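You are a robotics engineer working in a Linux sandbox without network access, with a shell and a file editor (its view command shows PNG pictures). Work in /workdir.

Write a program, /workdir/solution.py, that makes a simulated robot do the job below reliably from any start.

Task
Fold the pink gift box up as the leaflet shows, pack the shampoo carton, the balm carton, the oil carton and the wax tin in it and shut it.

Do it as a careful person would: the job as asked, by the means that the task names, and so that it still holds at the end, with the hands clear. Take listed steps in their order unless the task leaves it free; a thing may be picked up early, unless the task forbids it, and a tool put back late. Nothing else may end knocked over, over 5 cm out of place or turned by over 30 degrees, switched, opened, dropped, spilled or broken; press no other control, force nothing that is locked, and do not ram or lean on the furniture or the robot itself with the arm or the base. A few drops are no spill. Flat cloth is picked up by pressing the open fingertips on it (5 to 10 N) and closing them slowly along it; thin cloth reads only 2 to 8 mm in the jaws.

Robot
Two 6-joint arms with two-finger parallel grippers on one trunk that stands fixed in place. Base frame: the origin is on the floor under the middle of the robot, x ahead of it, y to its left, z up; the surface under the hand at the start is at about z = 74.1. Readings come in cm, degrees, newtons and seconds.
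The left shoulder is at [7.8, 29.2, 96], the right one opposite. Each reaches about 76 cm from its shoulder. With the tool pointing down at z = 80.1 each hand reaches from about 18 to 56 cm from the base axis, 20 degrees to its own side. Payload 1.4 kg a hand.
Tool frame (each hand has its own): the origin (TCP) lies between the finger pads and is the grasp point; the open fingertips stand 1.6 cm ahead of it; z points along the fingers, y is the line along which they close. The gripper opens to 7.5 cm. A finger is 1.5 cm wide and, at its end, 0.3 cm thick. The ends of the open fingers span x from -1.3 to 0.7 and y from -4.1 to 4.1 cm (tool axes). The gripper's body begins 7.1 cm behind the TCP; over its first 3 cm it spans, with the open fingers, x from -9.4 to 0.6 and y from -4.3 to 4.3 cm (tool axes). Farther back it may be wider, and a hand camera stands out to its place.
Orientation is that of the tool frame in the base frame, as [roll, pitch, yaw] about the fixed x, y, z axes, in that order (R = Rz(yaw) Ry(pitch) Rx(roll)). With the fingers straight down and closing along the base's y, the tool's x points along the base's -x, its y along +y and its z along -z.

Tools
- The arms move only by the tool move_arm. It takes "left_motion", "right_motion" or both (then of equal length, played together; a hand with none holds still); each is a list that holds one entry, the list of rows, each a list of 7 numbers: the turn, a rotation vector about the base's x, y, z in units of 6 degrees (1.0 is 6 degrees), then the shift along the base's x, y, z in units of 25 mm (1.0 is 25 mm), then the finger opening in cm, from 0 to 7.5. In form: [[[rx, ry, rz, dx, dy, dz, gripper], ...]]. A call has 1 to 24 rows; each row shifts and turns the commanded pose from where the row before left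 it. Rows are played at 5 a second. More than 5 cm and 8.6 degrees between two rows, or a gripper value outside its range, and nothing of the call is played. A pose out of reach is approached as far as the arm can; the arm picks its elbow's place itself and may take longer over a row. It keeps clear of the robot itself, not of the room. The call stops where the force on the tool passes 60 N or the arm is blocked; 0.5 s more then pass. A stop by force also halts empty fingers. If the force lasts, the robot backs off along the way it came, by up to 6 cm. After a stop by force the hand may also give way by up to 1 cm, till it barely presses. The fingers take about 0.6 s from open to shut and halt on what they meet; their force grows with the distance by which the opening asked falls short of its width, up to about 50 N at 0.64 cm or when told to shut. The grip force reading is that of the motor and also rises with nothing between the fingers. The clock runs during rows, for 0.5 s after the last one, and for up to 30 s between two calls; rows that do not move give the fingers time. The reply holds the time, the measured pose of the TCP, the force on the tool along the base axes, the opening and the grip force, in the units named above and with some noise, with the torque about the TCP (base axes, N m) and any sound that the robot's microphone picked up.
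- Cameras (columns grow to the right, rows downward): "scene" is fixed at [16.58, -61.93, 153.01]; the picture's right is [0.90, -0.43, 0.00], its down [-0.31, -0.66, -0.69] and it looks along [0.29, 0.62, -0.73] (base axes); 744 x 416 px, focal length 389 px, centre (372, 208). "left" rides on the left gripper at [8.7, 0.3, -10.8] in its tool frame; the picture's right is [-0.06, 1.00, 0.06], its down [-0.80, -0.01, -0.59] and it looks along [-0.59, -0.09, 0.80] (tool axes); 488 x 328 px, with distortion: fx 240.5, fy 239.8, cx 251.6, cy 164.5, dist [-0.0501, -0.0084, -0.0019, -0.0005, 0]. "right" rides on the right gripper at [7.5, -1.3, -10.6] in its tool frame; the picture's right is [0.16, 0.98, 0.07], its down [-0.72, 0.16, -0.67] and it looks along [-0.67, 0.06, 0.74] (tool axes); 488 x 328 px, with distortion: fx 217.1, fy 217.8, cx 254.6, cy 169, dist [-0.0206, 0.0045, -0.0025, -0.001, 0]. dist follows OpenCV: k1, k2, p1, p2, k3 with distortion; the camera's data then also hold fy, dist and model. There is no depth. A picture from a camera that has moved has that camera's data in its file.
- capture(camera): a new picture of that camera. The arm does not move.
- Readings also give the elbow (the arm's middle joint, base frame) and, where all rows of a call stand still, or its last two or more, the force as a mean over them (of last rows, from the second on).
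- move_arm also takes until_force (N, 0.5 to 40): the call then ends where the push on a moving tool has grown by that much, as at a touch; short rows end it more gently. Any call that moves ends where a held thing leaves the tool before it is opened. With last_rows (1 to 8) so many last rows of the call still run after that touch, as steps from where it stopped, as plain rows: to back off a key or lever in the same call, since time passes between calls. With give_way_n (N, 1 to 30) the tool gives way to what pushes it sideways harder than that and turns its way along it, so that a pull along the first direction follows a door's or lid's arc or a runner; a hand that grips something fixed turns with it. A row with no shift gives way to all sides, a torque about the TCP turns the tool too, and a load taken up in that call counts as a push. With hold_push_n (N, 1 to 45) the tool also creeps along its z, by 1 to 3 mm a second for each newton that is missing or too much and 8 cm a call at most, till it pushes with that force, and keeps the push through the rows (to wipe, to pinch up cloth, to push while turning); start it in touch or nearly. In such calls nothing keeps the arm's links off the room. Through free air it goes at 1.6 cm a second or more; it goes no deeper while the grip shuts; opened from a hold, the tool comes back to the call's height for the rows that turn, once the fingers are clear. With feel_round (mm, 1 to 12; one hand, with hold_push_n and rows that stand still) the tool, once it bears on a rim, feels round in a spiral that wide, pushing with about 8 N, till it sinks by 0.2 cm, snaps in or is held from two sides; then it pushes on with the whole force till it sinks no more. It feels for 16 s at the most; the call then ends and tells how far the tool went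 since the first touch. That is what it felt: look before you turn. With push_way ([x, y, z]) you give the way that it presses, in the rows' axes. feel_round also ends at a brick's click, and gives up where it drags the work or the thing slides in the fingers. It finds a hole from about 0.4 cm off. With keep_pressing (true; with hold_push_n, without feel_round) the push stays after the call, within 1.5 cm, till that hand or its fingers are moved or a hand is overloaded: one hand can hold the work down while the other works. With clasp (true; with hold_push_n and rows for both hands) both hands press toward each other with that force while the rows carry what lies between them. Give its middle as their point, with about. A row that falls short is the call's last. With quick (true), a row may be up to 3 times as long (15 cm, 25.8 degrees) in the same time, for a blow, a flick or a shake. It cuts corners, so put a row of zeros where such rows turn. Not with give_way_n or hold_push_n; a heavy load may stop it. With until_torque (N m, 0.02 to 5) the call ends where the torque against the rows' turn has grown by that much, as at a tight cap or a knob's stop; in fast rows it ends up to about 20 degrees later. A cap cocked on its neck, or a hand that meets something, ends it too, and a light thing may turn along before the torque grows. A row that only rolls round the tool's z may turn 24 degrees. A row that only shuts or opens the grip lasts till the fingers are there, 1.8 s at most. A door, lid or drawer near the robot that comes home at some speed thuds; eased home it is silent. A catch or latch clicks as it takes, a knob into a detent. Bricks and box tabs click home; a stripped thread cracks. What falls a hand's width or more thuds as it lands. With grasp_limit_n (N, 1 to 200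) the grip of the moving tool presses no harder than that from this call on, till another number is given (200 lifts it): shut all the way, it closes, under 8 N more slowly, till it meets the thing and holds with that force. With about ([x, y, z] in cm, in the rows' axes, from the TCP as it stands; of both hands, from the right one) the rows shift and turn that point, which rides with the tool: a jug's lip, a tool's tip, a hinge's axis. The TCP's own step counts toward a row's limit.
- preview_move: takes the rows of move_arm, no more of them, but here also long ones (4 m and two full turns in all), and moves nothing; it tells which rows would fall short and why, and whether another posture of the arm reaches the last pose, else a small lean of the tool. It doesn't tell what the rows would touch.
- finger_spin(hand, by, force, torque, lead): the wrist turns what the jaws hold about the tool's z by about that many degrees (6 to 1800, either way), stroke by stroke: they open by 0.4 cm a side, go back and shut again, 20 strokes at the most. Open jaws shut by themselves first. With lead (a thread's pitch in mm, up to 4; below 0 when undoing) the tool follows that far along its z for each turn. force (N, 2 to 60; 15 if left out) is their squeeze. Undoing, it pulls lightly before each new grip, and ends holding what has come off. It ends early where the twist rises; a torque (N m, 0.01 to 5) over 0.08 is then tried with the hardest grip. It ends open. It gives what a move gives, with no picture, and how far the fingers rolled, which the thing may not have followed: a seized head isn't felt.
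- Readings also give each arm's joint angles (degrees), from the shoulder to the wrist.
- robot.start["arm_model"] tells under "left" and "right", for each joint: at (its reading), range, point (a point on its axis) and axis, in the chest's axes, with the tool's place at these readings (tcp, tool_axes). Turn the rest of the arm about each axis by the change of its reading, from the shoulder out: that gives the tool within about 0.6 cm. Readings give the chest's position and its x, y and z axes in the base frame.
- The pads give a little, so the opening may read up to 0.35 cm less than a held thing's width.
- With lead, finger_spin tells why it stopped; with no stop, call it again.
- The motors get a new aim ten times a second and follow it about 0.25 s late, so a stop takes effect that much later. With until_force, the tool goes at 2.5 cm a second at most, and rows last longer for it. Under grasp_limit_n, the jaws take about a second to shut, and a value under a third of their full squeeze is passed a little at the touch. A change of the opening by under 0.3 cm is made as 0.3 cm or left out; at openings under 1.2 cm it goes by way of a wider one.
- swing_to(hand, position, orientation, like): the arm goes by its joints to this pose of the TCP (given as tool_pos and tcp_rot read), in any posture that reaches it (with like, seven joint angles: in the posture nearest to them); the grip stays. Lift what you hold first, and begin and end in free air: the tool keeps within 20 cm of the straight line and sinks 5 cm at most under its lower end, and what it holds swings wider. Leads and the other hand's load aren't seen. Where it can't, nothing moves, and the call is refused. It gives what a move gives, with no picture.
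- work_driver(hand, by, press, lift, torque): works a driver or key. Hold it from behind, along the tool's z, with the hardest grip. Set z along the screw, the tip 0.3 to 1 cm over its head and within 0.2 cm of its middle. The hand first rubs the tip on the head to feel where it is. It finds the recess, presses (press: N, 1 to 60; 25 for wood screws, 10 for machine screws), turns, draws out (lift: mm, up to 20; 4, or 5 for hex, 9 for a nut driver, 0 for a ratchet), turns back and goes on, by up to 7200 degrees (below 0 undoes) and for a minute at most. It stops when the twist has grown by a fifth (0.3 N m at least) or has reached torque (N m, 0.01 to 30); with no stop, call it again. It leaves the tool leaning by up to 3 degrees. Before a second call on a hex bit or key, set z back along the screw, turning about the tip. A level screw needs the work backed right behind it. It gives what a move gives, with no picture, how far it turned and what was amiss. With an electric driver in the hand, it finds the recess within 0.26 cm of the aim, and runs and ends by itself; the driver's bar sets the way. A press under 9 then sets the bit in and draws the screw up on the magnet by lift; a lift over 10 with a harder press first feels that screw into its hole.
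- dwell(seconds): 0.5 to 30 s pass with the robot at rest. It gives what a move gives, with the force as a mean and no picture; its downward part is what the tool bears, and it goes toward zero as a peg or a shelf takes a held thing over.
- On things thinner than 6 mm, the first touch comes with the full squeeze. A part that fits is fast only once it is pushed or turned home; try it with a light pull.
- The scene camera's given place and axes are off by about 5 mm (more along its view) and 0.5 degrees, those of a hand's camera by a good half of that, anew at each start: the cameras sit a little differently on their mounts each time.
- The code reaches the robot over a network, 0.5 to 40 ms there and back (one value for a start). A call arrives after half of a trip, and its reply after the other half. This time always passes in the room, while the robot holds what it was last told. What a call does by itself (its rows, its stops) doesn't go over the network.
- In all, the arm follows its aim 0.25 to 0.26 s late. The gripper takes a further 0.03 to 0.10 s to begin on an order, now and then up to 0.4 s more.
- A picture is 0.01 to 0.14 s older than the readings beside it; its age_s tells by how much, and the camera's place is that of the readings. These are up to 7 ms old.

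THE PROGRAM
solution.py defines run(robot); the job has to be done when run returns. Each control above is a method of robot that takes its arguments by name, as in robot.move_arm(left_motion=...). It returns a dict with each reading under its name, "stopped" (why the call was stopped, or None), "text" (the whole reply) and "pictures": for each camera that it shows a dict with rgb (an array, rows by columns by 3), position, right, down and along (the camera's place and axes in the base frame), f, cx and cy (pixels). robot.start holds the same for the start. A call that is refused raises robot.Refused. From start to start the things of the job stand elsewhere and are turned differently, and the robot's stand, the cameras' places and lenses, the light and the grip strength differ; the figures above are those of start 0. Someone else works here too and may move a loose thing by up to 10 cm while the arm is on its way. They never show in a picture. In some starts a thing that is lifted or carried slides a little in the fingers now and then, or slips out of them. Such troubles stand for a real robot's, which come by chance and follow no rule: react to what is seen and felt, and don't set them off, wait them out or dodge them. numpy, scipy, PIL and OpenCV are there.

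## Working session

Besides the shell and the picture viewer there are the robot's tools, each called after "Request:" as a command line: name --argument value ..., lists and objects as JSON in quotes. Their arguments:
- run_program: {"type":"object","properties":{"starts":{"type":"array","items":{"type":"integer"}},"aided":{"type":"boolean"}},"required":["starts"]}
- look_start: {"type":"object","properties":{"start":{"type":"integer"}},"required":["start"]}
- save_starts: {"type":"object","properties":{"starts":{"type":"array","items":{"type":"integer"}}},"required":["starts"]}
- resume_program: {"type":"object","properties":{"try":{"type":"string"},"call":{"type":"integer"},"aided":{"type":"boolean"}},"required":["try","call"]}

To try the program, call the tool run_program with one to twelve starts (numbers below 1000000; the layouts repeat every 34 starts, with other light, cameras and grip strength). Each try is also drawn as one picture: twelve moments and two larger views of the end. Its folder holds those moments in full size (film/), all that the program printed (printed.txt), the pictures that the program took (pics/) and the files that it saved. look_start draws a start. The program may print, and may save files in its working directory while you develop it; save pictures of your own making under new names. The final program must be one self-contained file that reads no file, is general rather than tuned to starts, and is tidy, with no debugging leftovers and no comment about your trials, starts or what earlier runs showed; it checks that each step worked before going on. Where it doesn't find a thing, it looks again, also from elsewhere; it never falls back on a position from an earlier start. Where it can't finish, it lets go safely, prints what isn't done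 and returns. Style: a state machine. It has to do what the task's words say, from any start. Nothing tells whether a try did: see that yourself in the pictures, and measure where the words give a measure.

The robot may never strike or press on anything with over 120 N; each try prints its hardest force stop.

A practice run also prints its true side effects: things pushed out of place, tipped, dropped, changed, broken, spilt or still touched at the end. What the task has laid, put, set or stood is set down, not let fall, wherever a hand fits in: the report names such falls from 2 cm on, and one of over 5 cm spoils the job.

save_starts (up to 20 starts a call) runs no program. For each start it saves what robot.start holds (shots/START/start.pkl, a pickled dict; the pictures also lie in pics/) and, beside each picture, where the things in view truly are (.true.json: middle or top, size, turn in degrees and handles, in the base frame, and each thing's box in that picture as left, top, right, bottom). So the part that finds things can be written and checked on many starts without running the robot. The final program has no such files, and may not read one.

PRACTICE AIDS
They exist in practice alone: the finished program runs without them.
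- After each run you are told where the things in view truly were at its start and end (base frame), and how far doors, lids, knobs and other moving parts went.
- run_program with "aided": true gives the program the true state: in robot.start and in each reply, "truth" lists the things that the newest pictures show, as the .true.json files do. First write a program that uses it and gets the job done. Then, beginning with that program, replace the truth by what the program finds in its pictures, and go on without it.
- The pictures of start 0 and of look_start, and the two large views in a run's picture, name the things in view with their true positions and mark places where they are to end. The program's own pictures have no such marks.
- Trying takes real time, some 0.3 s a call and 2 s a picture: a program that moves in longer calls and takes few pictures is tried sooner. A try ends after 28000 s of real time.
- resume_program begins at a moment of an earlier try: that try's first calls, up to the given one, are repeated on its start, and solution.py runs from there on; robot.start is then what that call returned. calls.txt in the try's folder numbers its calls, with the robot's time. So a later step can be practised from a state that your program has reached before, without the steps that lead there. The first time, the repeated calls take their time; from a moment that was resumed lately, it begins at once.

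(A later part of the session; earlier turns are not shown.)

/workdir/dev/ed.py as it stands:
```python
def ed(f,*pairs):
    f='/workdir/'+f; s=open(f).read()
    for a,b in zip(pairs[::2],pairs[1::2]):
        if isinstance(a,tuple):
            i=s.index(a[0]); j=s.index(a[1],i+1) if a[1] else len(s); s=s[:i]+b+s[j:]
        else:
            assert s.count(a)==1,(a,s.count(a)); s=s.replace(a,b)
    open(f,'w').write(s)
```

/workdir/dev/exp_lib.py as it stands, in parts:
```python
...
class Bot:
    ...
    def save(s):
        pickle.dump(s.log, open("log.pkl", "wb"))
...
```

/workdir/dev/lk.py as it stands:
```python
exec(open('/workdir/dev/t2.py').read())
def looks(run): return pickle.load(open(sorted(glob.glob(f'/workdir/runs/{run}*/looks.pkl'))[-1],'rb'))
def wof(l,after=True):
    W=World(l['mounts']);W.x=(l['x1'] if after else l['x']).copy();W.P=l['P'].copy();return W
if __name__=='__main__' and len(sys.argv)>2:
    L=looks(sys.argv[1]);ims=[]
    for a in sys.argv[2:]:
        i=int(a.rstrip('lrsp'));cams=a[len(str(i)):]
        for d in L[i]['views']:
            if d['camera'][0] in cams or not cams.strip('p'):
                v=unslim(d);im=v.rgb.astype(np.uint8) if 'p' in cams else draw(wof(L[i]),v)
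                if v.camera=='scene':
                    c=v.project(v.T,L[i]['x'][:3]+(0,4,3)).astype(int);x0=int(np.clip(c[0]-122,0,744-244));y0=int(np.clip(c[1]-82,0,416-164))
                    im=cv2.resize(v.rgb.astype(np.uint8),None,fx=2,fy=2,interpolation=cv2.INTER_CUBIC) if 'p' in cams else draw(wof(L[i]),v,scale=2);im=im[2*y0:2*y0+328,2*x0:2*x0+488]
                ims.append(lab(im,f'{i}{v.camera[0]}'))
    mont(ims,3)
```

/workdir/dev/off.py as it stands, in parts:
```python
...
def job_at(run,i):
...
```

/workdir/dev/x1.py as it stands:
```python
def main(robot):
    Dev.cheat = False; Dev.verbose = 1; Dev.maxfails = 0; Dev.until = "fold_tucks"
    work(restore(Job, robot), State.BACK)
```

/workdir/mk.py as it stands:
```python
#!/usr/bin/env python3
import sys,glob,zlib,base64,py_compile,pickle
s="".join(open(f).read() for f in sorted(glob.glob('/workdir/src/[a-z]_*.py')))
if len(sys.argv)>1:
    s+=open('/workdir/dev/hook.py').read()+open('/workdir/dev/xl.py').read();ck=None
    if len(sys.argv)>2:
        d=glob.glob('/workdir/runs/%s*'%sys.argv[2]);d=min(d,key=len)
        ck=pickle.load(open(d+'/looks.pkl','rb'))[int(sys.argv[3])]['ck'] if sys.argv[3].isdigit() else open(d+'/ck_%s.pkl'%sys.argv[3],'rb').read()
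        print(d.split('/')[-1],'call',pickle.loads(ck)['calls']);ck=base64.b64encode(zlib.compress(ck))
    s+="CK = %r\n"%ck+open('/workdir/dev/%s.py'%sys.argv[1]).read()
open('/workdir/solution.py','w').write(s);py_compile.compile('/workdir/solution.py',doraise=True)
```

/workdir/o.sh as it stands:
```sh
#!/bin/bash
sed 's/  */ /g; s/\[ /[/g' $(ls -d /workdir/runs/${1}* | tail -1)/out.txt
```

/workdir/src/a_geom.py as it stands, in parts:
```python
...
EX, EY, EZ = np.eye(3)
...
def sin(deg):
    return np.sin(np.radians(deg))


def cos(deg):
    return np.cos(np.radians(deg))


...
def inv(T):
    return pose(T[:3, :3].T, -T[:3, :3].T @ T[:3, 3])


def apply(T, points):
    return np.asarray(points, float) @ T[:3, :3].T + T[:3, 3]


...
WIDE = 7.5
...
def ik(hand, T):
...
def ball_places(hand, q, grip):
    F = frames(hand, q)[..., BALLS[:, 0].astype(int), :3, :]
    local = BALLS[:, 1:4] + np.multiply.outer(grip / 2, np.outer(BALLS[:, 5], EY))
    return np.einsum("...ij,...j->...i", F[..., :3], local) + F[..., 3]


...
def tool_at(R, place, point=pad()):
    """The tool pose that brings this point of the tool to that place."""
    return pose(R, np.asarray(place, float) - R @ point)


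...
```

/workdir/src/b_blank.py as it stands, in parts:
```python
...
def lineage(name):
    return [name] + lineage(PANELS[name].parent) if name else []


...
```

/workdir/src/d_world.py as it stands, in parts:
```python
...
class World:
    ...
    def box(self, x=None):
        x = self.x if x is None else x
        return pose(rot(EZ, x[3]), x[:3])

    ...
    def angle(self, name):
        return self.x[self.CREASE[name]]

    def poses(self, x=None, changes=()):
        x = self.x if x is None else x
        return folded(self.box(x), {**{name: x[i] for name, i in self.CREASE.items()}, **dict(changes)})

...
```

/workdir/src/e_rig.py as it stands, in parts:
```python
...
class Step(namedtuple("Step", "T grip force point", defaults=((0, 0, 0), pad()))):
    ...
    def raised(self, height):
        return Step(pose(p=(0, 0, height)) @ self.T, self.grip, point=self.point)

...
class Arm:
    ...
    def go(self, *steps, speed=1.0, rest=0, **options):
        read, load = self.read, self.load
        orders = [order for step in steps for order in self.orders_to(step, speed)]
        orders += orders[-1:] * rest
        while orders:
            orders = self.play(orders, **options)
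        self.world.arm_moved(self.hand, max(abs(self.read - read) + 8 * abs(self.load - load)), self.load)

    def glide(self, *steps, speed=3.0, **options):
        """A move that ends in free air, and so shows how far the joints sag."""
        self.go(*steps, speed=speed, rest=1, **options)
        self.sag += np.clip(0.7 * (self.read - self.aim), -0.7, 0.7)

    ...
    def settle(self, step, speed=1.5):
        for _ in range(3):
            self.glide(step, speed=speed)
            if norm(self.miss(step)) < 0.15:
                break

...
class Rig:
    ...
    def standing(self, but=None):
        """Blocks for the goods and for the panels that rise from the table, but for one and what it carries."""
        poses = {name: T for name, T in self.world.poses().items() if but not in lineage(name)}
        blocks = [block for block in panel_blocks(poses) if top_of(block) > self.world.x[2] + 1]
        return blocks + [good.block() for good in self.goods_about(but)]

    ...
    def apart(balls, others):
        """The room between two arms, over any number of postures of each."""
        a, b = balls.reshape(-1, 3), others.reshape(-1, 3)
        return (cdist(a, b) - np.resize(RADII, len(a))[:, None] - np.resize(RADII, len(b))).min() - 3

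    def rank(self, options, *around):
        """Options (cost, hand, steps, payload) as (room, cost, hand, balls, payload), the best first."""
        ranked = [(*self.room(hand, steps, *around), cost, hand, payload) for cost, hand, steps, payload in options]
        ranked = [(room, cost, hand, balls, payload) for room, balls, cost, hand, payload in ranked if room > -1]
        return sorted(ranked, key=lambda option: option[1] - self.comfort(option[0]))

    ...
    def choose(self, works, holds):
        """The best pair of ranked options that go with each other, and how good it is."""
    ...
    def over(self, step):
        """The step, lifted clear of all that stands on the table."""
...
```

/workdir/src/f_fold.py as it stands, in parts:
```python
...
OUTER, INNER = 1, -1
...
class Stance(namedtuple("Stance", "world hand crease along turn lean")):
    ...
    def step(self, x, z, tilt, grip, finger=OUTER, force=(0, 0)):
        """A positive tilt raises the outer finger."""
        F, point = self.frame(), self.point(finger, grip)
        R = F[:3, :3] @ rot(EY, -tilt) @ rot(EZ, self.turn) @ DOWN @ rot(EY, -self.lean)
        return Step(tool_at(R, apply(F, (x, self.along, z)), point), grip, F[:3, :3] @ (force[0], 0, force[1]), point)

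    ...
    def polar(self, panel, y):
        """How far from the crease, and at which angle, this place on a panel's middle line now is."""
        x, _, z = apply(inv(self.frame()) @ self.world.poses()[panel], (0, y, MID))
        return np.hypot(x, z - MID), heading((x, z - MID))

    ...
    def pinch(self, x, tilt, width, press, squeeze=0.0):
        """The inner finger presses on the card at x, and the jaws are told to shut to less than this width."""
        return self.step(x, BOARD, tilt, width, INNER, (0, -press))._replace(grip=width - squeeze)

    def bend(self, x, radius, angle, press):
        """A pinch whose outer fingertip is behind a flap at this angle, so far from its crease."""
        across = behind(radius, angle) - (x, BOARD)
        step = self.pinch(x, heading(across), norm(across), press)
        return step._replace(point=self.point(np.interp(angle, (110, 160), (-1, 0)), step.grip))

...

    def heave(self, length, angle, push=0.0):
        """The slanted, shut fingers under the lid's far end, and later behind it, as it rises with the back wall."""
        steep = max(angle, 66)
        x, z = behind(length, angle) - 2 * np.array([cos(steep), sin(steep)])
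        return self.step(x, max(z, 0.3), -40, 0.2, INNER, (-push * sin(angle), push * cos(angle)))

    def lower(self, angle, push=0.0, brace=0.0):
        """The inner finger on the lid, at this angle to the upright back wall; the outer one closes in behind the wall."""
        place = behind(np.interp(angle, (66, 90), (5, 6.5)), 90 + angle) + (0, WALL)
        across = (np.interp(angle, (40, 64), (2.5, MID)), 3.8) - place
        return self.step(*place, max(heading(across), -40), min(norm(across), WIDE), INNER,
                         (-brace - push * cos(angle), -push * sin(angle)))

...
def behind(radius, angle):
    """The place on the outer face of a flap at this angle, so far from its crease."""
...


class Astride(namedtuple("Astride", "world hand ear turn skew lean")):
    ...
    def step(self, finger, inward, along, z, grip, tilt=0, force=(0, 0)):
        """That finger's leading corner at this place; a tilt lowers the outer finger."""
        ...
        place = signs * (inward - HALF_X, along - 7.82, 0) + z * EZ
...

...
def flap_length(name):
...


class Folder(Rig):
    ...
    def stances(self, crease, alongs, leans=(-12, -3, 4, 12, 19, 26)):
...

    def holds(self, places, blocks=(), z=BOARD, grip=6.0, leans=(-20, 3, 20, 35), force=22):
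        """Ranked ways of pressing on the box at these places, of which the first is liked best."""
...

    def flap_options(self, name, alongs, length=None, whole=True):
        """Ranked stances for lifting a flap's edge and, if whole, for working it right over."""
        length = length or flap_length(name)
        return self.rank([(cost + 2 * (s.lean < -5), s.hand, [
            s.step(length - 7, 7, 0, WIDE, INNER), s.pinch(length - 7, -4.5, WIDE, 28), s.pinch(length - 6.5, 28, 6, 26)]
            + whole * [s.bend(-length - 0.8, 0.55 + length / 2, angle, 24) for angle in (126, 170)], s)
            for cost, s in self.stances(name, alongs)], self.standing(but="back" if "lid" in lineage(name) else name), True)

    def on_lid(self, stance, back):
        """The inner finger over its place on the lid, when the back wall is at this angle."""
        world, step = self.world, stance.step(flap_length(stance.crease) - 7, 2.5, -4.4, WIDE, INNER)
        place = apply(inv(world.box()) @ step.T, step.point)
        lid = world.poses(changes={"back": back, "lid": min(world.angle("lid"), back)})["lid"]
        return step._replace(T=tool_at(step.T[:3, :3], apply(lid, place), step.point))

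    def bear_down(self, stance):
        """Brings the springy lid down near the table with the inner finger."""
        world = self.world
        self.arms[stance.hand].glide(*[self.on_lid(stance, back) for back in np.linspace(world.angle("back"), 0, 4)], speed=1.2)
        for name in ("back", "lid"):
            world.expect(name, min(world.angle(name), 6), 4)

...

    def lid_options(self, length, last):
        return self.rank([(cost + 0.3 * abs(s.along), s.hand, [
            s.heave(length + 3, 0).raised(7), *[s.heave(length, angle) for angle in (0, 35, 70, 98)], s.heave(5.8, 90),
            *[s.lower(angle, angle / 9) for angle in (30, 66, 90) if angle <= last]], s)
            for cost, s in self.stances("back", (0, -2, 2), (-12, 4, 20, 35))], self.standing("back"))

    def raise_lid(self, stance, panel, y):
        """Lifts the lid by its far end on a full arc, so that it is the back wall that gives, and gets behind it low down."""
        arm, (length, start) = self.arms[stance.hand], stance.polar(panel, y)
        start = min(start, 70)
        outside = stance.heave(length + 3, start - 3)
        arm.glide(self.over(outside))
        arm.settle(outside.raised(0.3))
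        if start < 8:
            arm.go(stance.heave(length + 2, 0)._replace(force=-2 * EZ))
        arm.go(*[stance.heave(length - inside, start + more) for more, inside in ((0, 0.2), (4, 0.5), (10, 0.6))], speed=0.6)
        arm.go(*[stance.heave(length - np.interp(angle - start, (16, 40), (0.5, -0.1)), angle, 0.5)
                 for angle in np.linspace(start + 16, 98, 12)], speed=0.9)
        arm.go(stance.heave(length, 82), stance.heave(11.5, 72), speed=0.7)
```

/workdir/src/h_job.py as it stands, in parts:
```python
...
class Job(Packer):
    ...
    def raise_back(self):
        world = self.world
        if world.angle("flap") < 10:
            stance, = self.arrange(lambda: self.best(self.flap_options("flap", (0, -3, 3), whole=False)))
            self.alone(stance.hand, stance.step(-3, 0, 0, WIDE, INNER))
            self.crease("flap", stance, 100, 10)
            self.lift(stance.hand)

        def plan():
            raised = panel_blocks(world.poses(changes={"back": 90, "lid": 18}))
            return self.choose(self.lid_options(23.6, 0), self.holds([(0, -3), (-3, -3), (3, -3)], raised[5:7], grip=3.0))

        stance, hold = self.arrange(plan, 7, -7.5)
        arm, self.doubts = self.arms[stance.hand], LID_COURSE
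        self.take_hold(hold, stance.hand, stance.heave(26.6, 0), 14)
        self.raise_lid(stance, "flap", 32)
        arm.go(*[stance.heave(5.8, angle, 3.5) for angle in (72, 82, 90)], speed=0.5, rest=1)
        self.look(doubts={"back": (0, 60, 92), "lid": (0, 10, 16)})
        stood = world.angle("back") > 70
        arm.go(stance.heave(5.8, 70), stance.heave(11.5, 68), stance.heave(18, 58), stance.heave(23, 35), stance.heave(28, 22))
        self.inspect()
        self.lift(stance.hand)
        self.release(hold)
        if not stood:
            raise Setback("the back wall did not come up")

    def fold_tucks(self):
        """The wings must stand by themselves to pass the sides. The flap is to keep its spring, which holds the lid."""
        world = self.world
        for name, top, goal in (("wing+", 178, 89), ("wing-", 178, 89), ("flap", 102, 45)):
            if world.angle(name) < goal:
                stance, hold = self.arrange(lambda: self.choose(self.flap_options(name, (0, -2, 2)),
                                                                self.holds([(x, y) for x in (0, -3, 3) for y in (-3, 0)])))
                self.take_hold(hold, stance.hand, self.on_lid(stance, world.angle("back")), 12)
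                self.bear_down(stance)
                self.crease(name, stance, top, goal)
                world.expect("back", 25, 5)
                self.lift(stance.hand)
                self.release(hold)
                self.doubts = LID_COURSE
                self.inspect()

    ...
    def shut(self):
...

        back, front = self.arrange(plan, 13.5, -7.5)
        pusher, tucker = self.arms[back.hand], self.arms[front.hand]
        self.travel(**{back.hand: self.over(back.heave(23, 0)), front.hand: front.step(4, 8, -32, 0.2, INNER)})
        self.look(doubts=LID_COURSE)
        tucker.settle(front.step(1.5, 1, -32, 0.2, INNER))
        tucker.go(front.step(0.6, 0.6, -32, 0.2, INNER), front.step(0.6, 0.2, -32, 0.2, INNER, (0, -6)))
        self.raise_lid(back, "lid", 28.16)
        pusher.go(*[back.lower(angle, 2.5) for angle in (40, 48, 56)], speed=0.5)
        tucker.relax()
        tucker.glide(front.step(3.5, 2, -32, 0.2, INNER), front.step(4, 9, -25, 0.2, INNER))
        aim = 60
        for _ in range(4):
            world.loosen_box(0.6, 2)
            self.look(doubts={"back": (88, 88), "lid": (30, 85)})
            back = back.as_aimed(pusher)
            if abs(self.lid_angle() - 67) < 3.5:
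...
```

Request:
resume_program --try "063_start14" --call 544 --aided true

```text
start 14: the program ran to its end; ended at 825 s after 45 calls; force stops 0; side effects: none; picture: runs/064_start14/film.png
truly, at the start (base frame, cm): pink gift box middle [39.6, -3.4, 74.2], turned -9.0 degrees; shampoo carton middle [37.3, -35.5, 75.2], turned -90.0 degrees; pink gift box inside top [39.6, -3.3, 74.4], turned -9.0 degrees; balm carton middle [54.0, 34.3, 75.1], turned 18.0 degrees; oil carton middle [52.1, -31.5, 75.1], turned -6.0 degrees; wax tin middle [44.3, 46.0, 75.2], turned -179.0 degrees; pink gift box left lid wing middle [32.6, 18.8, 74.2], turned to 0.0 degrees (shut 90.0, open 0.0); pink gift box lid middle [42.9, 16.8, 74.2], turned to 0.0 degrees (shut 90.0, open 0.0); pink gift box left back ear middle [29.9, 8.8, 74.2], turned to 0.0 degrees (shut 90.0, open 0.0); pink gift box lid flap middle [44.4, 26.3, 74.2], turned to 0.0 degrees (shut 90.0, open 0.0); pink gift box back wall middle [41.3, 7.0, 74.2], turned to -0.0 degrees (shut 90.0, open 0.0); pink gift box left front ear middle [26.5, -12.2, 74.2], turned to -0.0 degrees (shut 90.0, open 0.0); pink gift box wall top middle [37.5, -16.5, 74.2], turned to -0.0 degrees (shut 90.0, open 0.0); pink gift box right lid wing middle [53.3, 15.5, 74.2], turned to 0.0 degrees (shut 90.0, open 0.0); pink gift box front wall middle [37.9, -13.8, 74.2], turned to -0.0 degrees (shut 90.0, open 0.0); pink gift box inner wall middle [37.0, -19.1, 74.2], turned to 0.0 degrees (shut 90.0, open 0.0)
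truly, at the end (base frame, cm): pink gift box middle [39.8, -5.2, 74.2], turned 1.0 degrees; shampoo carton middle [37.3, -35.5, 75.2], turned -90.0 degrees; pink gift box inside top [39.8, -5.0, 74.4], turned 1.0 degrees; balm carton middle [54.0, 34.3, 75.1], turned 18.0 degrees; oil carton middle [52.1, -31.5, 75.1], turned -6.0 degrees; wax tin middle [44.3, 46.0, 75.2], turned -179.0 degrees; pink gift box wall top middle [40.0, -13.0, 79.0], turned to 80.9 degrees (shut 90.0, open 0.0); pink gift box inner wall middle [40.0, -12.7, 76.7], turned to 98.1 degrees (shut 90.0, open 0.0); pink gift box front wall middle [40.0, -13.4, 76.6], turned to 89.5 degrees (shut 90.0, open 0.0); pink gift box right side middle [49.0, -5.0, 76.6], turned to 88.7 degrees (shut 90.0, open 0.0); pink gift box lid flap middle [39.3, 16.9, 87.8], turned to 67.1 degrees (shut 90.0, open 0.0); pink gift box right back ear middle [46.2, 2.7, 76.6], turned to 92.6 degrees (shut 90.0, open 0.0); pink gift box left side middle [30.6, -5.4, 76.6], turned to 88.7 degrees (shut 90.0, open 0.0); pink gift box left back ear middle [33.1, 2.4, 76.6], turned to 90.9 degrees (shut 90.0, open 0.0); pink gift box back wall middle [39.5, 5.3, 74.4], turned to 4.3 degrees (shut 90.0, open 0.0); pink gift box lid middle [39.4, 12.7, 80.4], turned to 44.5 degrees (shut 90.0, open 0.0)
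truly, parts that move: pink gift box left lid wing turns from 90 (shut) to 0 (open) degrees: 0 at the start, 0 to 0.2 on the way, 0.2 at the end; pink gift box lid turns from 90 (shut) to 0 (open) degrees: 0 at the start, -0.1 to 121.2 on the way, 44.5 at the end; pink gift box left back ear turns from 90 (shut) to 0 (open) degrees: 0 at the start, 0 to 91 on the way, 90.9 at the end; pink gift box lid flap turns from 90 (shut) to 0 (open) degrees: 0 at the start, 0 to 123.3 on the way, 67.1 at the end; pink gift box back wall turns from 90 (shut) to 0 (open) degrees: -0 at the start, -0.1 to 44.4 on the way, 4.3 at the end; pink gift box left front ear turns from 90 (shut) to 0 (open) degrees: -0 at the start, -0 to 89.6 on the way, 89.6 at the end; pink gift box wall top turns from 90 (shut) to 0 (open) degrees: -0 at the start, -0 to 80.9 on the way, 80.9 at the end; pink gift box right lid wing turns from 90 (shut) to 0 (open) degrees: 0 at the start, 0 to 0.2 on the way, 0.2 at the end
```

```bash
cd /workdir && ./o.sh | cut -c1-150 | head -120
```

```text
== raise_back
 crack left flap 0 -90 4 3.8
 l [0.2 26. 0.7] m [0.2 -0.2 0.4] F [2 -6 -29] g5.6/13 flap=44
 l [0.2 25.8 0.6] m [0.2 -0.4 0.3] F [0 -4 -26] g6.3/0 flap=17
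 look#1 c561 ls 0.82 [-0.9 -1.6 0.1 -1.9] flap:16/17
 press right [3.0, -3.0, 0.3] 0 3 3.0 14
 raise_lid left back 0 -90 4 flap 32
 l [0.1 31.2 2.9] m [0.1 1.3 -0.4] F [-1 -4 1] g0.3/0 lid=4 flap=30
 l [0.3 5.6 21.6] m [0.3 0.3 -0.2] F [1 -2 0] g0.3/0 lid=59 flap=23 back=44
 l [0.4 8.4 14.5] m [0.4 -2.9 5.4] F [1 1 -12] g0.2/0 lid=94 flap=115
 l [0.2 1.4 13. ] m [0.2 -6.9 9.1] F [3 8 -14] g0.1/0 lid=121 flap=80
 look#3 c581 lrs 0.59 [-0.9 -1.6 0.1 -1.6] lid:12/121 flap:16/80 back:66/44
 l [0.1 33.2 8.8] m [0.1 -0.2 0.1] F [1 0 0] g0.3/0 lid=44 flap=67 back=4
 look#4 c586 lrs 0.74 [-0.9 -1.6 0.1 -1.6] lid:44/44 flap:21/67 back:5/4
SETBACK the back wall did not come up raise_back ['raise_back']
 cpu 5
END call 589 t=825 lid=44 be-=91 flap=67 back=4 fe-=90 rim=81 front=90 inner=98 s-=89 be+=93 fe+=90 s+=89 box=39.8,-5.2,1,t0
```

```bash
cd /workdir && python3 - <<'E'
exec(open('dev/ed.py').read())
ed('src/f_fold.py',
('    def heave(', '    def lower('), '''    def heave(self, length, angle, push=0.0):
        """The slanted, shut fingers under the lid or the back wall, and 2 cm past this place on it."""
        tilt = np.interp(angle, (5, 20, 48, 76), (-40, -62, -62, -40))
        steep = max(angle, 106 + tilt)
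        x, z = behind(length, angle) - 2 * np.array([cos(steep), sin(steep)])
        return self.step(x, max(z, 0.3), tilt, 0.2, INNER, (-push * sin(angle), push * cos(angle)))

''',
('    def lid_options(', None), '''    def lid_options(self, length, last):
        return self.rank([(cost + 0.3 * abs(s.along), s.hand, [
            s.heave(length + 3, 0).raised(7), *[s.heave(length, angle) for angle in (0, 20, 48)], s.heave(5.8, 36), s.heave(5.8, 90),
            *[s.lower(angle, angle / 9) for angle in (30, 66, 90) if angle <= last]], s)
            for cost, s in self.stances("back", (0, -2, 2), (-12, 4, 20, 35))], self.standing("back"))

    def raise_lid(self, stance, panel, y):
        """Lifts the lid by its far end, slides in under it, and pushes the back wall upright."""
        arm, (length, start) = self.arms[stance.hand], stance.polar(panel, y)
        outside = stance.heave(length + 3, min(start, 40) - 3)
        arm.glide(self.over(outside))
        arm.settle(outside.raised(0.3))
        if start < 8:
            arm.go(stance.heave(length + 2, 0)._replace(force=-2 * EZ))
        arm.go(*[stance.heave(length - 0.6, angle) for angle in np.linspace(min(start, 40) + 1, 48, 10)], speed=0.7)
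        arm.go(stance.heave(14, 44), stance.heave(5.8, 36), speed=0.8)
        arm.go(*[stance.heave(5.8, angle, angle / 22) for angle in (45, 60, 76, 90)], speed=0.5, rest=1)
''')
ed('src/h_job.py', '''        arm.go(*[stance.heave(5.8, angle, 3.5) for angle in (72, 82, 90)], speed=0.5, rest=1)
''','', 'stance.heave(5.8, 70), stance.heave(11.5, 68), stance.heave(18, 58), stance.heave(23, 35), stance.heave(28, 22)',
 'stance.heave(5.8, 76), stance.heave(14, 60), stance.heave(22, 40), stance.heave(28, 25)',
 '''        pusher.go(*[back.lower(angle, 2.5) for angle in (40, 48, 56)], speed=0.5)''','''        pusher.go(back.heave(11.5, 96, 2), *[back.lower(angle, 2.5) for angle in (30, 40, 48, 56)], speed=0.5)''')
E
./mk.py x1 063 fold_front
```

```text
063_start14 call 544
```

Request:
resume_program --try "063_start14" --call 544 --aided true

```text
start 14: the program ran to its end; ended at 829 s after 49 calls; force stops 0; side effects: none; picture: runs/065_start14/film.png
truly, at the start (base frame, cm): pink gift box middle [39.6, -3.4, 74.2], turned -9.0 degrees; shampoo carton middle [37.3, -35.5, 75.2], turned -90.0 degrees; pink gift box inside top [39.6, -3.3, 74.4], turned -9.0 degrees; balm carton middle [54.0, 34.3, 75.1], turned 18.0 degrees; oil carton middle [52.1, -31.5, 75.1], turned -6.0 degrees; wax tin middle [44.3, 46.0, 75.2], turned -179.0 degrees; pink gift box left lid wing middle [32.6, 18.8, 74.2], turned to 0.0 degrees (shut 90.0, open 0.0); pink gift box lid middle [42.9, 16.8, 74.2], turned to 0.0 degrees (shut 90.0, open 0.0); pink gift box left back ear middle [29.9, 8.8, 74.2], turned to 0.0 degrees (shut 90.0, open 0.0); pink gift box lid flap middle [44.4, 26.3, 74.2], turned to 0.0 degrees (shut 90.0, open 0.0); pink gift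 box back wall middle [41.3, 7.0, 74.2], turned to -0.0 degrees (shut 90.0, open 0.0); pink gift box left front ear middle [26.5, -12.2, 74.2], turned to -0.0 degrees (shut 90.0, open 0.0); pink gift box wall top middle [37.5, -16.5, 74.2], turned to -0.0 degrees (shut 90.0, open 0.0); pink gift box right lid wing middle [53.3, 15.5, 74.2], turned to 0.0 degrees (shut 90.0, open 0.0); pink gift box front wall middle [37.9, -13.8, 74.2], turned to -0.0 degrees (shut 90.0, open 0.0); pink gift box inner wall middle [37.0, -19.1, 74.2], turned to 0.0 degrees (shut 90.0, open 0.0)
truly, at the end (base frame, cm): pink gift box middle [38.9, -5.6, 74.2], turned 5.0 degrees; pink gift box inside top [38.9, -5.4, 74.4], turned 5.0 degrees; balm carton middle [54.0, 34.3, 75.1], turned 18.0 degrees; oil carton middle [52.1, -31.5, 75.1], turned -6.0 degrees; wax tin middle [44.3, 46.0, 75.2], turned -179.0 degrees; pink gift box wall top middle [39.6, -13.4, 79.0], turned to 80.9 degrees (shut 90.0, open 0.0); pink gift box inner wall middle [39.5, -13.0, 76.7], turned to 98.1 degrees (shut 90.0, open 0.0); pink gift box front wall middle [39.6, -13.7, 76.6], turned to 89.5 degrees (shut 90.0, open 0.0); pink gift box right lid wing middle [48.1, 10.0, 84.7], turned to 0.3 degrees (shut 90.0, open 0.0); pink gift box right side middle [48.1, -4.8, 76.6], turned to 88.7 degrees (shut 90.0, open 0.0); pink gift box lid flap middle [37.4, 12.0, 93.4], turned to 17.6 degrees (shut 90.0, open 0.0); pink gift box left side middle [29.7, -6.4, 76.6], turned to 88.7 degrees (shut 90.0, open 0.0); pink gift box right back ear middle [44.8, 2.7, 76.6], turned to 92.5 degrees (shut 90.0, open 0.0); pink gift box left back ear middle [31.7, 1.6, 76.6], turned to 91.2 degrees (shut 90.0,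 open 0.0); pink gift box back wall middle [38.0, 4.4, 75.8], turned to 40.1 degrees (shut 90.0, open 0.0); pink gift box lid middle [37.6, 9.0, 84.4], turned to 27.8 degrees (shut 90.0, open 0.0)
truly, parts that move: pink gift box left lid wing turns from 90 (shut) to 0 (open) degrees: 0 at the start, 0 to 0.4 on the way, 0.4 at the end; pink gift box lid turns from 90 (shut) to 0 (open) degrees: 0 at the start, -0.1 to 57.5 on the way, 27.8 at the end; pink gift box left back ear turns from 90 (shut) to 0 (open) degrees: 0 at the start, 0 to 92.2 on the way, 91.2 at the end; pink gift box lid flap turns from 90 (shut) to 0 (open) degrees: 0 at the start, 0 to 42.7 on the way, 17.6 at the end; pink gift box back wall turns from 90 (shut) to 0 (open) degrees: -0 at the start, -0.1 to 90.6 on the way, 40.1 at the end; pink gift box left front ear turns from 90 (shut) to 0 (open) degrees: -0 at the start, -0 to -0 on the way, -0 at the end; pink gift box wall top turns from 90 (shut) to 0 (open) degrees: -0 at the start, -0 to 80.9 on the way, 80.9 at the end; pink gift box right lid wing turns from 90 (shut) to 0 (open) degrees: 0 at the start, 0 to 0.3 on the way, 0.3 at the end
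```

```bash
cd /workdir && ./o.sh | cut -c1-150 | head -120
```

```text
== raise_back
 crack left flap 0 -90 4 3.8
 l [0.2 25.9 0.7] m [0.2 -0.3 0.4] F [-1 -6 -30] g5.6/6 flap=43
 l [0.1 25.8 0.6] m [0.1 -0.4 0.3] F [0 -3 -29] g6.2/0 flap=16
 look#1 c560 ls 0.83 [-0.9 -1.7 0.1 -2.1] flap:16/16
 press right [0.0, -3.0, 0.3] 90 35 3.0 14
 raise_lid left back 0 -90 4 flap 32
 l [0.6 22.9 15.6] m [0.6 0.5 -0.2] F [-1 -2 1] g0.3/0 lid=23 flap=22 back=27
 l [1. 13. 2.2] m [1. 1.5 0.1] F [3 -12 -6] g0.3/0 lid=58 back=18
 l [0.7 8.3 4.8] m [0.7 0. 0.8] F [1 -6 -2] g0.3/0 lid=32 back=91
 look#3 c582 lrs 0.78 [-0.8 -1.5 0.1 -1.7] lid:30/32 back:92/91
 l [0.3 31.9 10.7] m [0.3 -0.3 0.3] F [2 2 0] g0.3/0 lid=28 flap=18 back=41
 look#4 c587 lrs 0.74 [-0.8 -1.5 0.1 -1.9] lid:27/28 back:42/41
CK raise_back c590 t=820 lid=28 be-=91 flap=18 back=41 fe-=90 rim=81 front=90 inner=98 s-=89 be+=93 fe+=90 s+=89 box=39.7,-5.4,1,t0
 cpu 4
== fold_tucks
 >> left hand out of reach, approached as far as the arm can: row 18 (row 18: the arm would meet the other arm; short by 2.2 cm and 4.0 degrees)
 >> the right forearm leant on something, up to 4 N
 l [10.8 17. 18.4] m [1.5 3.5 4.3] F [4 -2 1] g7.2/0 box=38.9,-5.6,5,t0
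SETBACK the left arm was stopped play ['fold_tucks', 'take_hold', 'travel']
 cpu 1
END call 593 t=829 lid=28 be-=91 flap=18 back=40 fe-=90 rim=81 front=90 inner=98 s-=89 be+=92 fe+=90 s+=89 box=38.9,-5.6,5,t0
```

```bash
cd /workdir && tail -12 runs/065*/full.txt | cut -c1-150; ls runs/065*/film | tail -4; cat dev/off.py; cat > /tmp/t.py <<'E'
exec(open('dev/off.py').read())
j=job_at('065','raise_back'); w=j.world
sc,s,h=j.choose(j.flap_options("wing+", (0, -2, 2)), j.holds([(x, y) for x in (0, -3, 3) for y in (-3, 0)]))
print(sc,s[1:],h[1:])
E
./mk.py; python3 /tmp/t.py
```

```text
  r [ 0.5 -3.1  8. ] m [0.3 0.1 0.5] F [1 0 1] g3.0/0 
CK raise_back c590 t=820 lid=28 be-=91 flap=18 back=41 fe-=90 rim=81 front=90 inner=98 s-=89 be+=93 fe+=90 s+=89 box=39.7,-5.4,1,t0
   cpu 4
== fold_tucks
  l [-7.6 42.9 17.6] m [0.4 0.1 0.2] F [-2 -1  0] g0.3/0 
  r [ 0.2 -3.2  7.9] m [ 0.2 -0.2  0.4] F [3 2 0] g6.0/0 
  >> left hand out of reach, approached as far as the arm can: row 18 (row 18: the arm would meet the other arm; short by 2.2 cm and 4.0 degrees)
  >> the right forearm leant on something, up to 4 N
  l [10.8 17.  18.4] m [1.5 3.5 4.3] F [ 4 -2  1] g7.2/0 box=38.9,-5.6,5,t0
SETBACK the left arm was stopped play ['fold_tucks', 'take_hold', 'travel']
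   cpu 1
END call 593 t=829 lid=28 be-=91 flap=18 back=40 fe-=90 rim=81 front=90 inner=98 s-=89 be+=92 fe+=90 s+=89 box=38.9,-5.6,5,t0
08_807s.png
09_815s.png
10_815s.png
11_829s.png
exec(open('/workdir/dev/lk.py').read().split("if __name__")[0])
def job_at(run,i):
    d=min(glob.glob(f'/workdir/runs/{run}*'),key=len)
    d=pickle.loads(pickle.load(open(d+'/looks.pkl','rb'))[i]['ck']) if isinstance(i,int) else pickle.load(open(d+f'/ck_{i}.pkl','rb'))
    rig=Job.__new__(Job); rig.__dict__.update(d["rig"]); rig.world=World(None); rig.world.__dict__.update(d["world"]); rig.arms={}
    rig.world.goods={n: Good(*g) for n,g in d["goods"].items()}; rig.world.packed={n: Good(*g) for n,g in d["packed"].items()}
    for h in HANDS:
        a=rig.arms[h]=Arm.__new__(Arm); a.__dict__.update(d["arms"][h]); a.world,a.carried=rig.world,a.carried and Good(*a.carried)
    rig.truth=d
    return rig
def short(s): return None if s is None else tuple(np.round(x,1).tolist() if isinstance(x,(float,tuple)) else x for x in s[1:])
-0.6911295728591736 ('left', 'wing+', 2, -90, 12) ('right', (0, -3, 0.29), 90, 3, 6.0)
```

```bash
cd /workdir && cat >> /tmp/t.py <<'E'
B=inv(w.box())
g={'right':j.over(h.step()),'left':j.over(j.on_lid(s,w.angle('back')))}
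bl={k:ball_places(k,ik(k,v.T),v.grip) for k,v in g.items()}
for k in g: print(k, ik(k,g[k].T).round(), apply(B,bl[k][[0,24,25,28,29,31,32,35,36]]).round().tolist())
print(j.apart(bl['left'],bl['right']))
E
python3 /tmp/t.py; tail -3 runs/065*/calls.txt | cut -c1-200; python3 -c "
from PIL import Image
import glob
im=Image.open(glob.glob('runs/065*/film/11*')[0]); print(im.size); im.crop((150,0,620,380)).save('v/a.png')"
```

```text
-0.6911295728591736 ('left', 'wing+', 2, -90, 12) ('right', (0, -3, 0.29), 90, 3, 6.0)
right [ 36.  35.  92.  51.  88. -53.] [[-3.0, -3.0, 8.0], [0.0, 1.0, 21.0], [-0.0, 1.0, 26.0], [-0.0, -13.0, 21.0], [-3.0, -2.0, 26.0], [-0.0, 1.0, 33.0], [-13.0, -9.0, 46.0], [-4.0, -2.0, 37.0], [-19.0, -13.0, 43.0]]
left [ 29.  63.  26.  89.  77. -61.] [[13.0, 13.0, 14.0], [10.0, 11.0, 28.0], [11.0, 13.0, 33.0], [10.0, 25.0, 26.0], [7.0, 14.0, 33.0], [10.0, 13.0, 40.0], [-8.0, 22.0, 40.0], [6.0, 15.0, 40.0], [-11.0, 24.0, 34.0]]
-0.39436948391701065
591 823.0 s move_arm
592 825.0 s move_arm
593 829.1 s move_arm
(640, 400)
```

View /workdir/v/a.png

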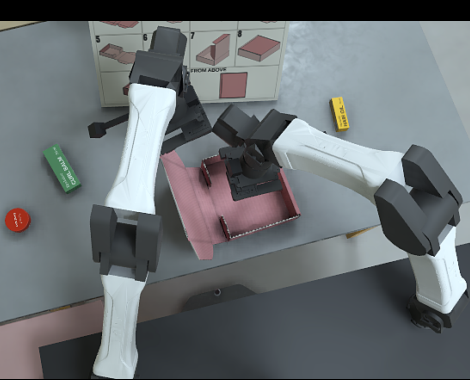

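```bash
cd /workdir && python3 - <<'E'
exec(open('dev/ed.py').read())
ed('src/f_fold.py',
('    def flap_options(', '    def bear_down('), '''    def flap_options(self, name, alongs, length=None, whole=True):
        """Ranked stances for lifting a flap's edge and, if whole, for working it right over."""
        length, back = length or flap_length(name), self.world.angle("back")
        return self.rank([(cost + 2 * (s.lean < -5), s.hand, [
            s.step(length - 7, 7, 0, WIDE, INNER), s.pinch(length - 7, -4.5, WIDE, 28), s.pinch(length - 6.5, 28, 6, 26)]
            + whole * [s.bend(-length - 0.8, 0.55 + length / 2, angle, 24) for angle in (126, 170)]
            + ([self.on_lid(s, back).raised(3)] if back > 5 else []), s)
            for cost, s in self.stances(name, alongs)], self.standing(but="back" if "lid" in lineage(name) else name), True)

    def on_lid(self, stance, back):
        """The inner finger over its place on the lid, when the back wall is at this angle and the lid in proportion."""
        world, step = self.world, stance.step(flap_length(stance.crease) - 7, 2.5, -4.4, WIDE, INNER)
        place = apply(inv(world.box()) @ step.T, step.point)
        lid = world.poses(changes={"back": back, "lid": world.angle("lid") * back / max(world.angle("back"), 1)})["lid"]
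        return step._replace(T=tool_at(step.T[:3, :3], apply(lid, place), step.point)).raised(back / 12)

''')
ed('src/h_job.py', '(("wing+", 178, 89), ("wing-", 178, 89), ("flap", 102, 45))', '(("flap", 102, 45), ("wing+", 178, 89), ("wing-", 178, 89))')
E
sed -i 's/State.BACK/State.TUCKS/' dev/x1.py; ./mk.py x1 065 raise_back
```

```text
065_start14 call 590
```

Request:
resume_program --try "065_start14" --call 590 --aided true

```text
start 14: the program ran to its end; ended at 1028 s after 169 calls; force stops 0; side effects: none; picture: runs/066_start14/film.png
truly, at the start (base frame, cm): pink gift box middle [39.6, -3.4, 74.2], turned -9.0 degrees; shampoo carton middle [37.3, -35.5, 75.2], turned -90.0 degrees; pink gift box inside top [39.6, -3.3, 74.4], turned -9.0 degrees; balm carton middle [54.0, 34.3, 75.1], turned 18.0 degrees; oil carton middle [52.1, -31.5, 75.1], turned -6.0 degrees; wax tin middle [44.3, 46.0, 75.2], turned -179.0 degrees; pink gift box left lid wing middle [32.6, 18.8, 74.2], turned to 0.0 degrees (shut 90.0, open 0.0); pink gift box lid middle [42.9, 16.8, 74.2], turned to 0.0 degrees (shut 90.0, open 0.0); pink gift box left back ear middle [29.9, 8.8, 74.2], turned to 0.0 degrees (shut 90.0, open 0.0); pink gift box lid flap middle [44.4, 26.3, 74.2], turned to 0.0 degrees (shut 90.0, open 0.0); pink gift box back wall middle [41.3, 7.0, 74.2], turned to -0.0 degrees (shut 90.0, open 0.0); pink gift box left front ear middle [26.5, -12.2, 74.2], turned to -0.0 degrees (shut 90.0, open 0.0); pink gift box wall top middle [37.5, -16.5, 74.2], turned to -0.0 degrees (shut 90.0, open 0.0); pink gift box right lid wing middle [53.3, 15.5, 74.2], turned to 0.0 degrees (shut 90.0, open 0.0); pink gift box front wall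 middle [37.9, -13.8, 74.2], turned to -0.0 degrees (shut 90.0, open 0.0); pink gift box inner wall middle [37.0, -19.1, 74.2], turned to 0.0 degrees (shut 90.0, open 0.0)
truly, at the end (base frame, cm): pink gift box middle [39.8, -5.4, 74.2], turned 1.0 degrees; shampoo carton middle [37.3, -35.5, 75.2], turned -90.0 degrees; pink gift box inside top [39.7, -5.2, 74.4], turned 1.0 degrees; balm carton middle [54.0, 34.3, 75.1], turned 18.0 degrees; oil carton middle [52.1, -31.5, 75.1], turned -6.0 degrees; wax tin middle [44.3, 46.0, 75.2], turned -179.0 degrees; pink gift box wall top middle [39.9, -13.2, 79.0], turned to 81.0 degrees (shut 90.0, open 0.0); pink gift box inner wall middle [39.9, -12.9, 76.7], turned to 98.1 degrees (shut 90.0, open 0.0); pink gift box front wall middle [39.9, -13.6, 76.6], turned to 89.5 degrees (shut 90.0, open 0.0); pink gift box left lid wing middle [30.7, 15.0, 77.1], turned to 91.1 degrees (shut 90.0, open 0.0); pink gift box right side middle [49.0, -5.2, 76.6], turned to 88.7 degrees (shut 90.0, open 0.0); pink gift box left side middle [30.6, -5.6, 76.6], turned to 88.7 degrees (shut 90.0, open 0.0); pink gift box right back ear middle [46.2, 2.4, 76.6], turned to 92.5 degrees (shut 90.0, open 0.0); pink gift box left back ear middle [33.1, 2.3, 76.6], turned to 91.3 degrees (shut 90.0, open 0.0); pink gift box lid flap middle [39.2, 23.5, 77.9], turned to 58.1 degrees (shut 90.0, open 0.0); pink gift box lid middle [39.4, 15.1, 75.3], turned to 5.3 degrees (shut 90.0, open 0.0)
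truly, parts that move: pink gift box left lid wing turns from 90 (shut) to 0 (open) degrees: 0 at the start, 0 to 162.5 on the way, 91.1 at the end; pink gift box lid turns from 90 (shut) to 0 (open) degrees: 0 at the start, -0.1 to 57.5 on the way, 5.3 at the end; pink gift box left back ear turns from 90 (shut) to 0 (open) degrees: 0 at the start, 0 to 92.2 on the way, 91.3 at the end; pink gift box lid flap turns from 90 (shut) to 0 (open) degrees: 0 at the start, 0 to 104.7 on the way, 58.1 at the end; pink gift box back wall turns from 90 (shut) to 0 (open) degrees: -0 at the start, -0.1 to 90.6 on the way, 1.5 at the end; pink gift box left front ear turns from 90 (shut) to 0 (open) degrees: -0 at the start, -0 to -0 on the way, -0 at the end; pink gift box wall top turns from 90 (shut) to 0 (open) degrees: -0 at the start, -0 to 81 on the way, 81 at the end; pink gift box right lid wing turns from 90 (shut) to 0 (open) degrees: 0 at the start, 0 to 172 on the way, 99.3 at the end
```

```bash
cd /workdir && ./o.sh | cut -c1-150 | head -120
```

```text
== fold_tucks
 press right [0.0, -3.0, 0.3] 90 20 6.0 12
 bear_down left flap 0 -90 12
 l [-0.1 24.8 2.8] m [-0.1 -0.2 0.3] F [0 0 -1] g7.5/0 lid=12
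 ratchet left flap 0 -90 12 3.8 102
 l [-0. 24.8 1.1] m [-0. -0.1 0. ] F [0 0 0] g7.5/0 lid=4
 l [-0.2 25. 0.4] m [-0.2 0.1 0.1] F [-1 2 -26] g7.4/0 lid=0
 l [-0.1 24.8 0.5] m [-0.1 -0.1 0.2] F [0 0 -26] g6.3/17 flap=44
 l [0. 25. 0.6] m [0. 0.1 0.3] F [2 4 -24] g5.4/9 flap=73
 l [-0. 25.2 0.5] m [-0. 0.3 0.2] F [0 2 -26] g7.4/0 flap=34
 l [0.2 25.2 2.5] m [0.2 0.1 -0. ] F [0 0 0] g7.5/0 lid=6
 look#1 c609 ls 0.84 [-0.9 -1.5 0.1 -2.1] flap:34/34 back:3/41
 ratchet left flap 0 -90 12 3.8 102
 l [-0.2 24.5 1.1] m [-0.2 0.1 0. ] F [-1 -1 0] g7.5/0 lid=4
 l [-0. 24.4 0.4] m [-0. -0. 0.2] F [-1 1 -23] g7.5/0 lid=0
 l [0.2 24.5 0.5] m [0.2 0. 0.2] F [1 1 -24] g5.7/11 flap=68
 l [0.1 24. 0.4] m [0.1 -0.4 0.1] F [0 -1 -26] g4.0/0 flap=104
 l [0. 24.6 0.5] m [0. 0.2 0.2] F [-1 1 -25] g7.4/0 flap=58
 l [0.4 24.6 2.6] m [0.4 -0.2 0.1] F [1 0 2] g7.5/0 lid=5
 l [-0.1 25.2 3.1] m [-0.1 0.1 0.1] F [-2 2 0] g7.5/0 back=2
 look#2 c624 ls 0.83 [-0.9 -1.5 0.1 -2. ] flap:58/58
 look#3 c630 lrs 0.82 [-0.9 -1.5 0.1 -2.1] lid:4/5 back:3/2
 press right [0.0, -3.0, 0.3] 90 3 6.0 12
 bear_down left wing+ 2 -90 12
 crack left wing+ 2 -90 12 3.8
 l [5.3 23.9 1. ] m [-0.1 0.1 -0.1] F [0 0 0] g7.5/0 lid=3 back=0
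 l [5.6 23.8 0.8] m [0.2 0. 0.5] F [0 2 -9] g7.5/0 lid=1
 l [6.3 24. 0.4] m [-0.4 0.2 0.1] F [-7 1 -29] g5.5/6 w+=44
 l [6.1 24. 0.3] m [-0.5 0.2 -0. ] F [-5 0 -28] g6.3/0 w+=17
 l [6.8 23.7 2.9] m [0.3 -0.1 0.4] F [0 0 2] g7.5/0 lid=5 back=2
 look#6 c656 ls 0.81 [-0.9 -1.5 0.1 -2.9] w+:18/17
 ratchet left wing+ 2 -90 12 3.8 178
 l [5.7 23.8 1.4] m [0.3 -0. 0.3] F [0 -1 -1] g7.5/0 back=0
 l [5.6 24.1 0.8] m [0.2 0.3 0.5] F [6 1 -28] g7.4/0 lid=0
 l [5.9 24.2 0.5] m [0.6 0.4 0.3] F [0 0 -22] g6.0/15 w+=44
 l [6.1 24.2 0.6] m [0.8 0.4 0.3] F [-4 0 -18] g5.2/8 w+=68
 l [6.2 24.2 0.4] m [0.8 0.4 0.1] F [0 -1 -24] g7.4/0 w+=32
 l [5.5 24. 2.6] m [-0.2 0.2 0.1] F [-1 0 -1] g7.5/0 lid=5 back=2
 look#7 c669 ls 0.79 [-0.9 -1.5 0.1 -2.1] w+:36/31
 ratchet left wing+ 2 -90 12 3.8 178
 l [4.9 23.9 1.1] m [-0. 0.1 -0. ] F [-1 -1 -1] g7.5/0 back=0
 l [5.1 23.9 0.7] m [0.3 0.1 0.4] F [0 0 -25] g7.5/0 lid=0
 l [5.1 24.1 0.5] m [0.2 0.3 0.2] F [0 -1 -24] g5.9/12 w+=64
 l [4.7 24.3 0.1] m [-0.2 0.5 -0.2] F [1 0 -22] g4.0/0 w+=103
 l [6.4 24.2 0.9] m [0.7 0.4 0.6] F [3 -1 -26] g2.0/15 w+=151
 l [5.1 24.5 0.2] m [0.3 0.7 -0.1] F [0 0 -23] g4.0/0 w+=104
 l [5.2 24.3 0.5] m [0.3 0.5 0.2] F [1 0 -26] g7.4/0 w+=87
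 l [5.4 23.9 2.5] m [0.2 0.1 0. ] F [0 0 0] g7.5/0 lid=5 back=2
 look#8 c682 ls 0.76 [-0.9 -1.5 0.1 -1.8] w+:89/87
 ratchet left wing+ 2 -90 12 3.8 178
 l [4.6 23.9 1. ] m [0.5 0.1 -0.1] F [-1 -1 0] g7.5/0 lid=3 back=0
 l [4.2 23.9 0.7] m [0.1 0.1 0.4] F [0 0 -25] g7.5/0 lid=0
 l [5.3 24. 0.8] m [0.1 0.2 0.5] F [3 0 -26] g2.2/0 w+=172
 l [3.7 24.3 0.2] m [-0.4 0.5 -0.1] F [1 -1 -23] g4.8/0 w+=111
 l [3.8 24.2 0.4] m [-0.3 0.4 0.2] F [1 0 -25] g7.4/0 w+=99
 l [4.2 24. 2.4] m [-0.2 0.2 -0.1] F [0 -1 0] g7.5/0 lid=5 back=2
 look#9 c694 ls 0.77 [-0.9 -1.6 0.1 -1.9] w+:100/99
 look#10 c700 lrs 0.83 [-0.9 -1.6 0.1 -1.9] lid:7/5 back:0/2
 press right [0.0, -3.0, 0.3] 90 20 6.0 12
 bear_down left wing- 0 90 -3
 crack left wing- 0 90 -3 3.8
 l [-5.4 21.6 0.7] m [0.1 -0.2 0.4] F [-1 0 -9] g7.5/0 lid=2
 l [-5.6 22. 0.2] m [-0.2 0.2 -0.1] F [-8 0 -30] g7.4/0 lid=0
 l [-6.7 21.8 0.6] m [0. 0. 0.3] F [9 0 -31] g5.3/0 w-=14
 l [-7.1 22. 2.2] m [-0.1 0.2 -0.3] F [0 0 1] g7.5/0 lid=5
 look#13 c725 ls 0.87 [-0.9 -1.6 0.1 -2.5] w-:15/14
 ratchet left wing- 0 90 -3 3.8 178
 l [-5.6 21.9 0.3] m [-0.2 0.1 -0. ] F [-8 -1 -28] g7.4/0 lid=0
 l [-5.7 21.8 0.5] m [-0.3 -0. 0.2] F [2 0 -23] g6.2/10 w-=42
 l [-5.8 21.8 0.6] m [-0.4 -0. 0.3] F [0 1 -25] g5.4/12 w-=69
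 l [-5.9 21.7 0.6] m [-0.5 -0.1 0.3] F [-2 2 -24] g7.4/0 w-=32
 l [-5.6 21.7 2.7] m [0.1 -0.1 0.2] F [-1 1 0] g7.5/0 lid=5
 look#14 c738 ls 0.85 [-0.8 -1.6 0.1 -2.4] w-:34/32
 ratchet left wing- 0 90 -3 3.8 178
 l [-5. 21.6 0.4] m [-0. -0.2 0.2] F [0 -1 -25] g7.5/0 lid=0
 l [-4.9 21.7 0.5] m [0. -0.1 0.2] F [-1 1 -26] g6.1/9 w-=61
 l [-4.6 21.7 0.4] m [0.4 -0.1 0.1] F [1 0 -24] g4.5/0 w-=98
 l [-4.7 21.7 0.5] m [0.2 -0.1 0.2] F [0 -1 -23] g3.2/0 w-=119
 l [-6. 21.6 0.9] m [-0.1 -0.2 0.6] F [-3 0 -25] g2.0/16 w-=162
 l [-5. 21.6 0.7] m [-0. -0.2 0.4] F [-2 1 -24] g3.9/0 w-=109
 l [-4.9 21.7 0.6] m [0.1 -0.1 0.3] F [-1 0 -24] g7.4/0 w-=91
 l [-5. 21.7 2.7] m [0.2 -0.1 0.2] F [1 0 -1] g7.5/0 lid=5
 look#15 c753 ls 0.82 [-0.8 -1.6 0.1 -2.4] w-:92/91
 look#16 c759 lrs 0.77 [-0.9 -1.5 0.1 -2.4] lid:4/5 back:3/2
CK fold_tucks c759 t=1028 w-=91 lid=5 be-=91 flap=58 back=2 fe-=90 rim=81 w+=99 front=90 inner=98 s-=89 be+=92 fe+=90 s+=89 box=39.8,-5.4,1,t0
 cpu 13
END call 759 t=1028 w-=91 lid=5 be-=91 flap=58 back=2 fe-=90 rim=81 w+=99 front=90 inner=98 s-=89 be+=92 fe+=90 s+=89 box=39.8,-5.4,1,t0
```

```bash
cd /workdir && sed -i 's/State.TUCKS/State.PACK/; s/Dev.until = "fold_tucks"/Dev.until = "clear_up"/' dev/x1.py; ./mk.py x1 066 fold_tucks
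```

```text
066_start14 call 759
```

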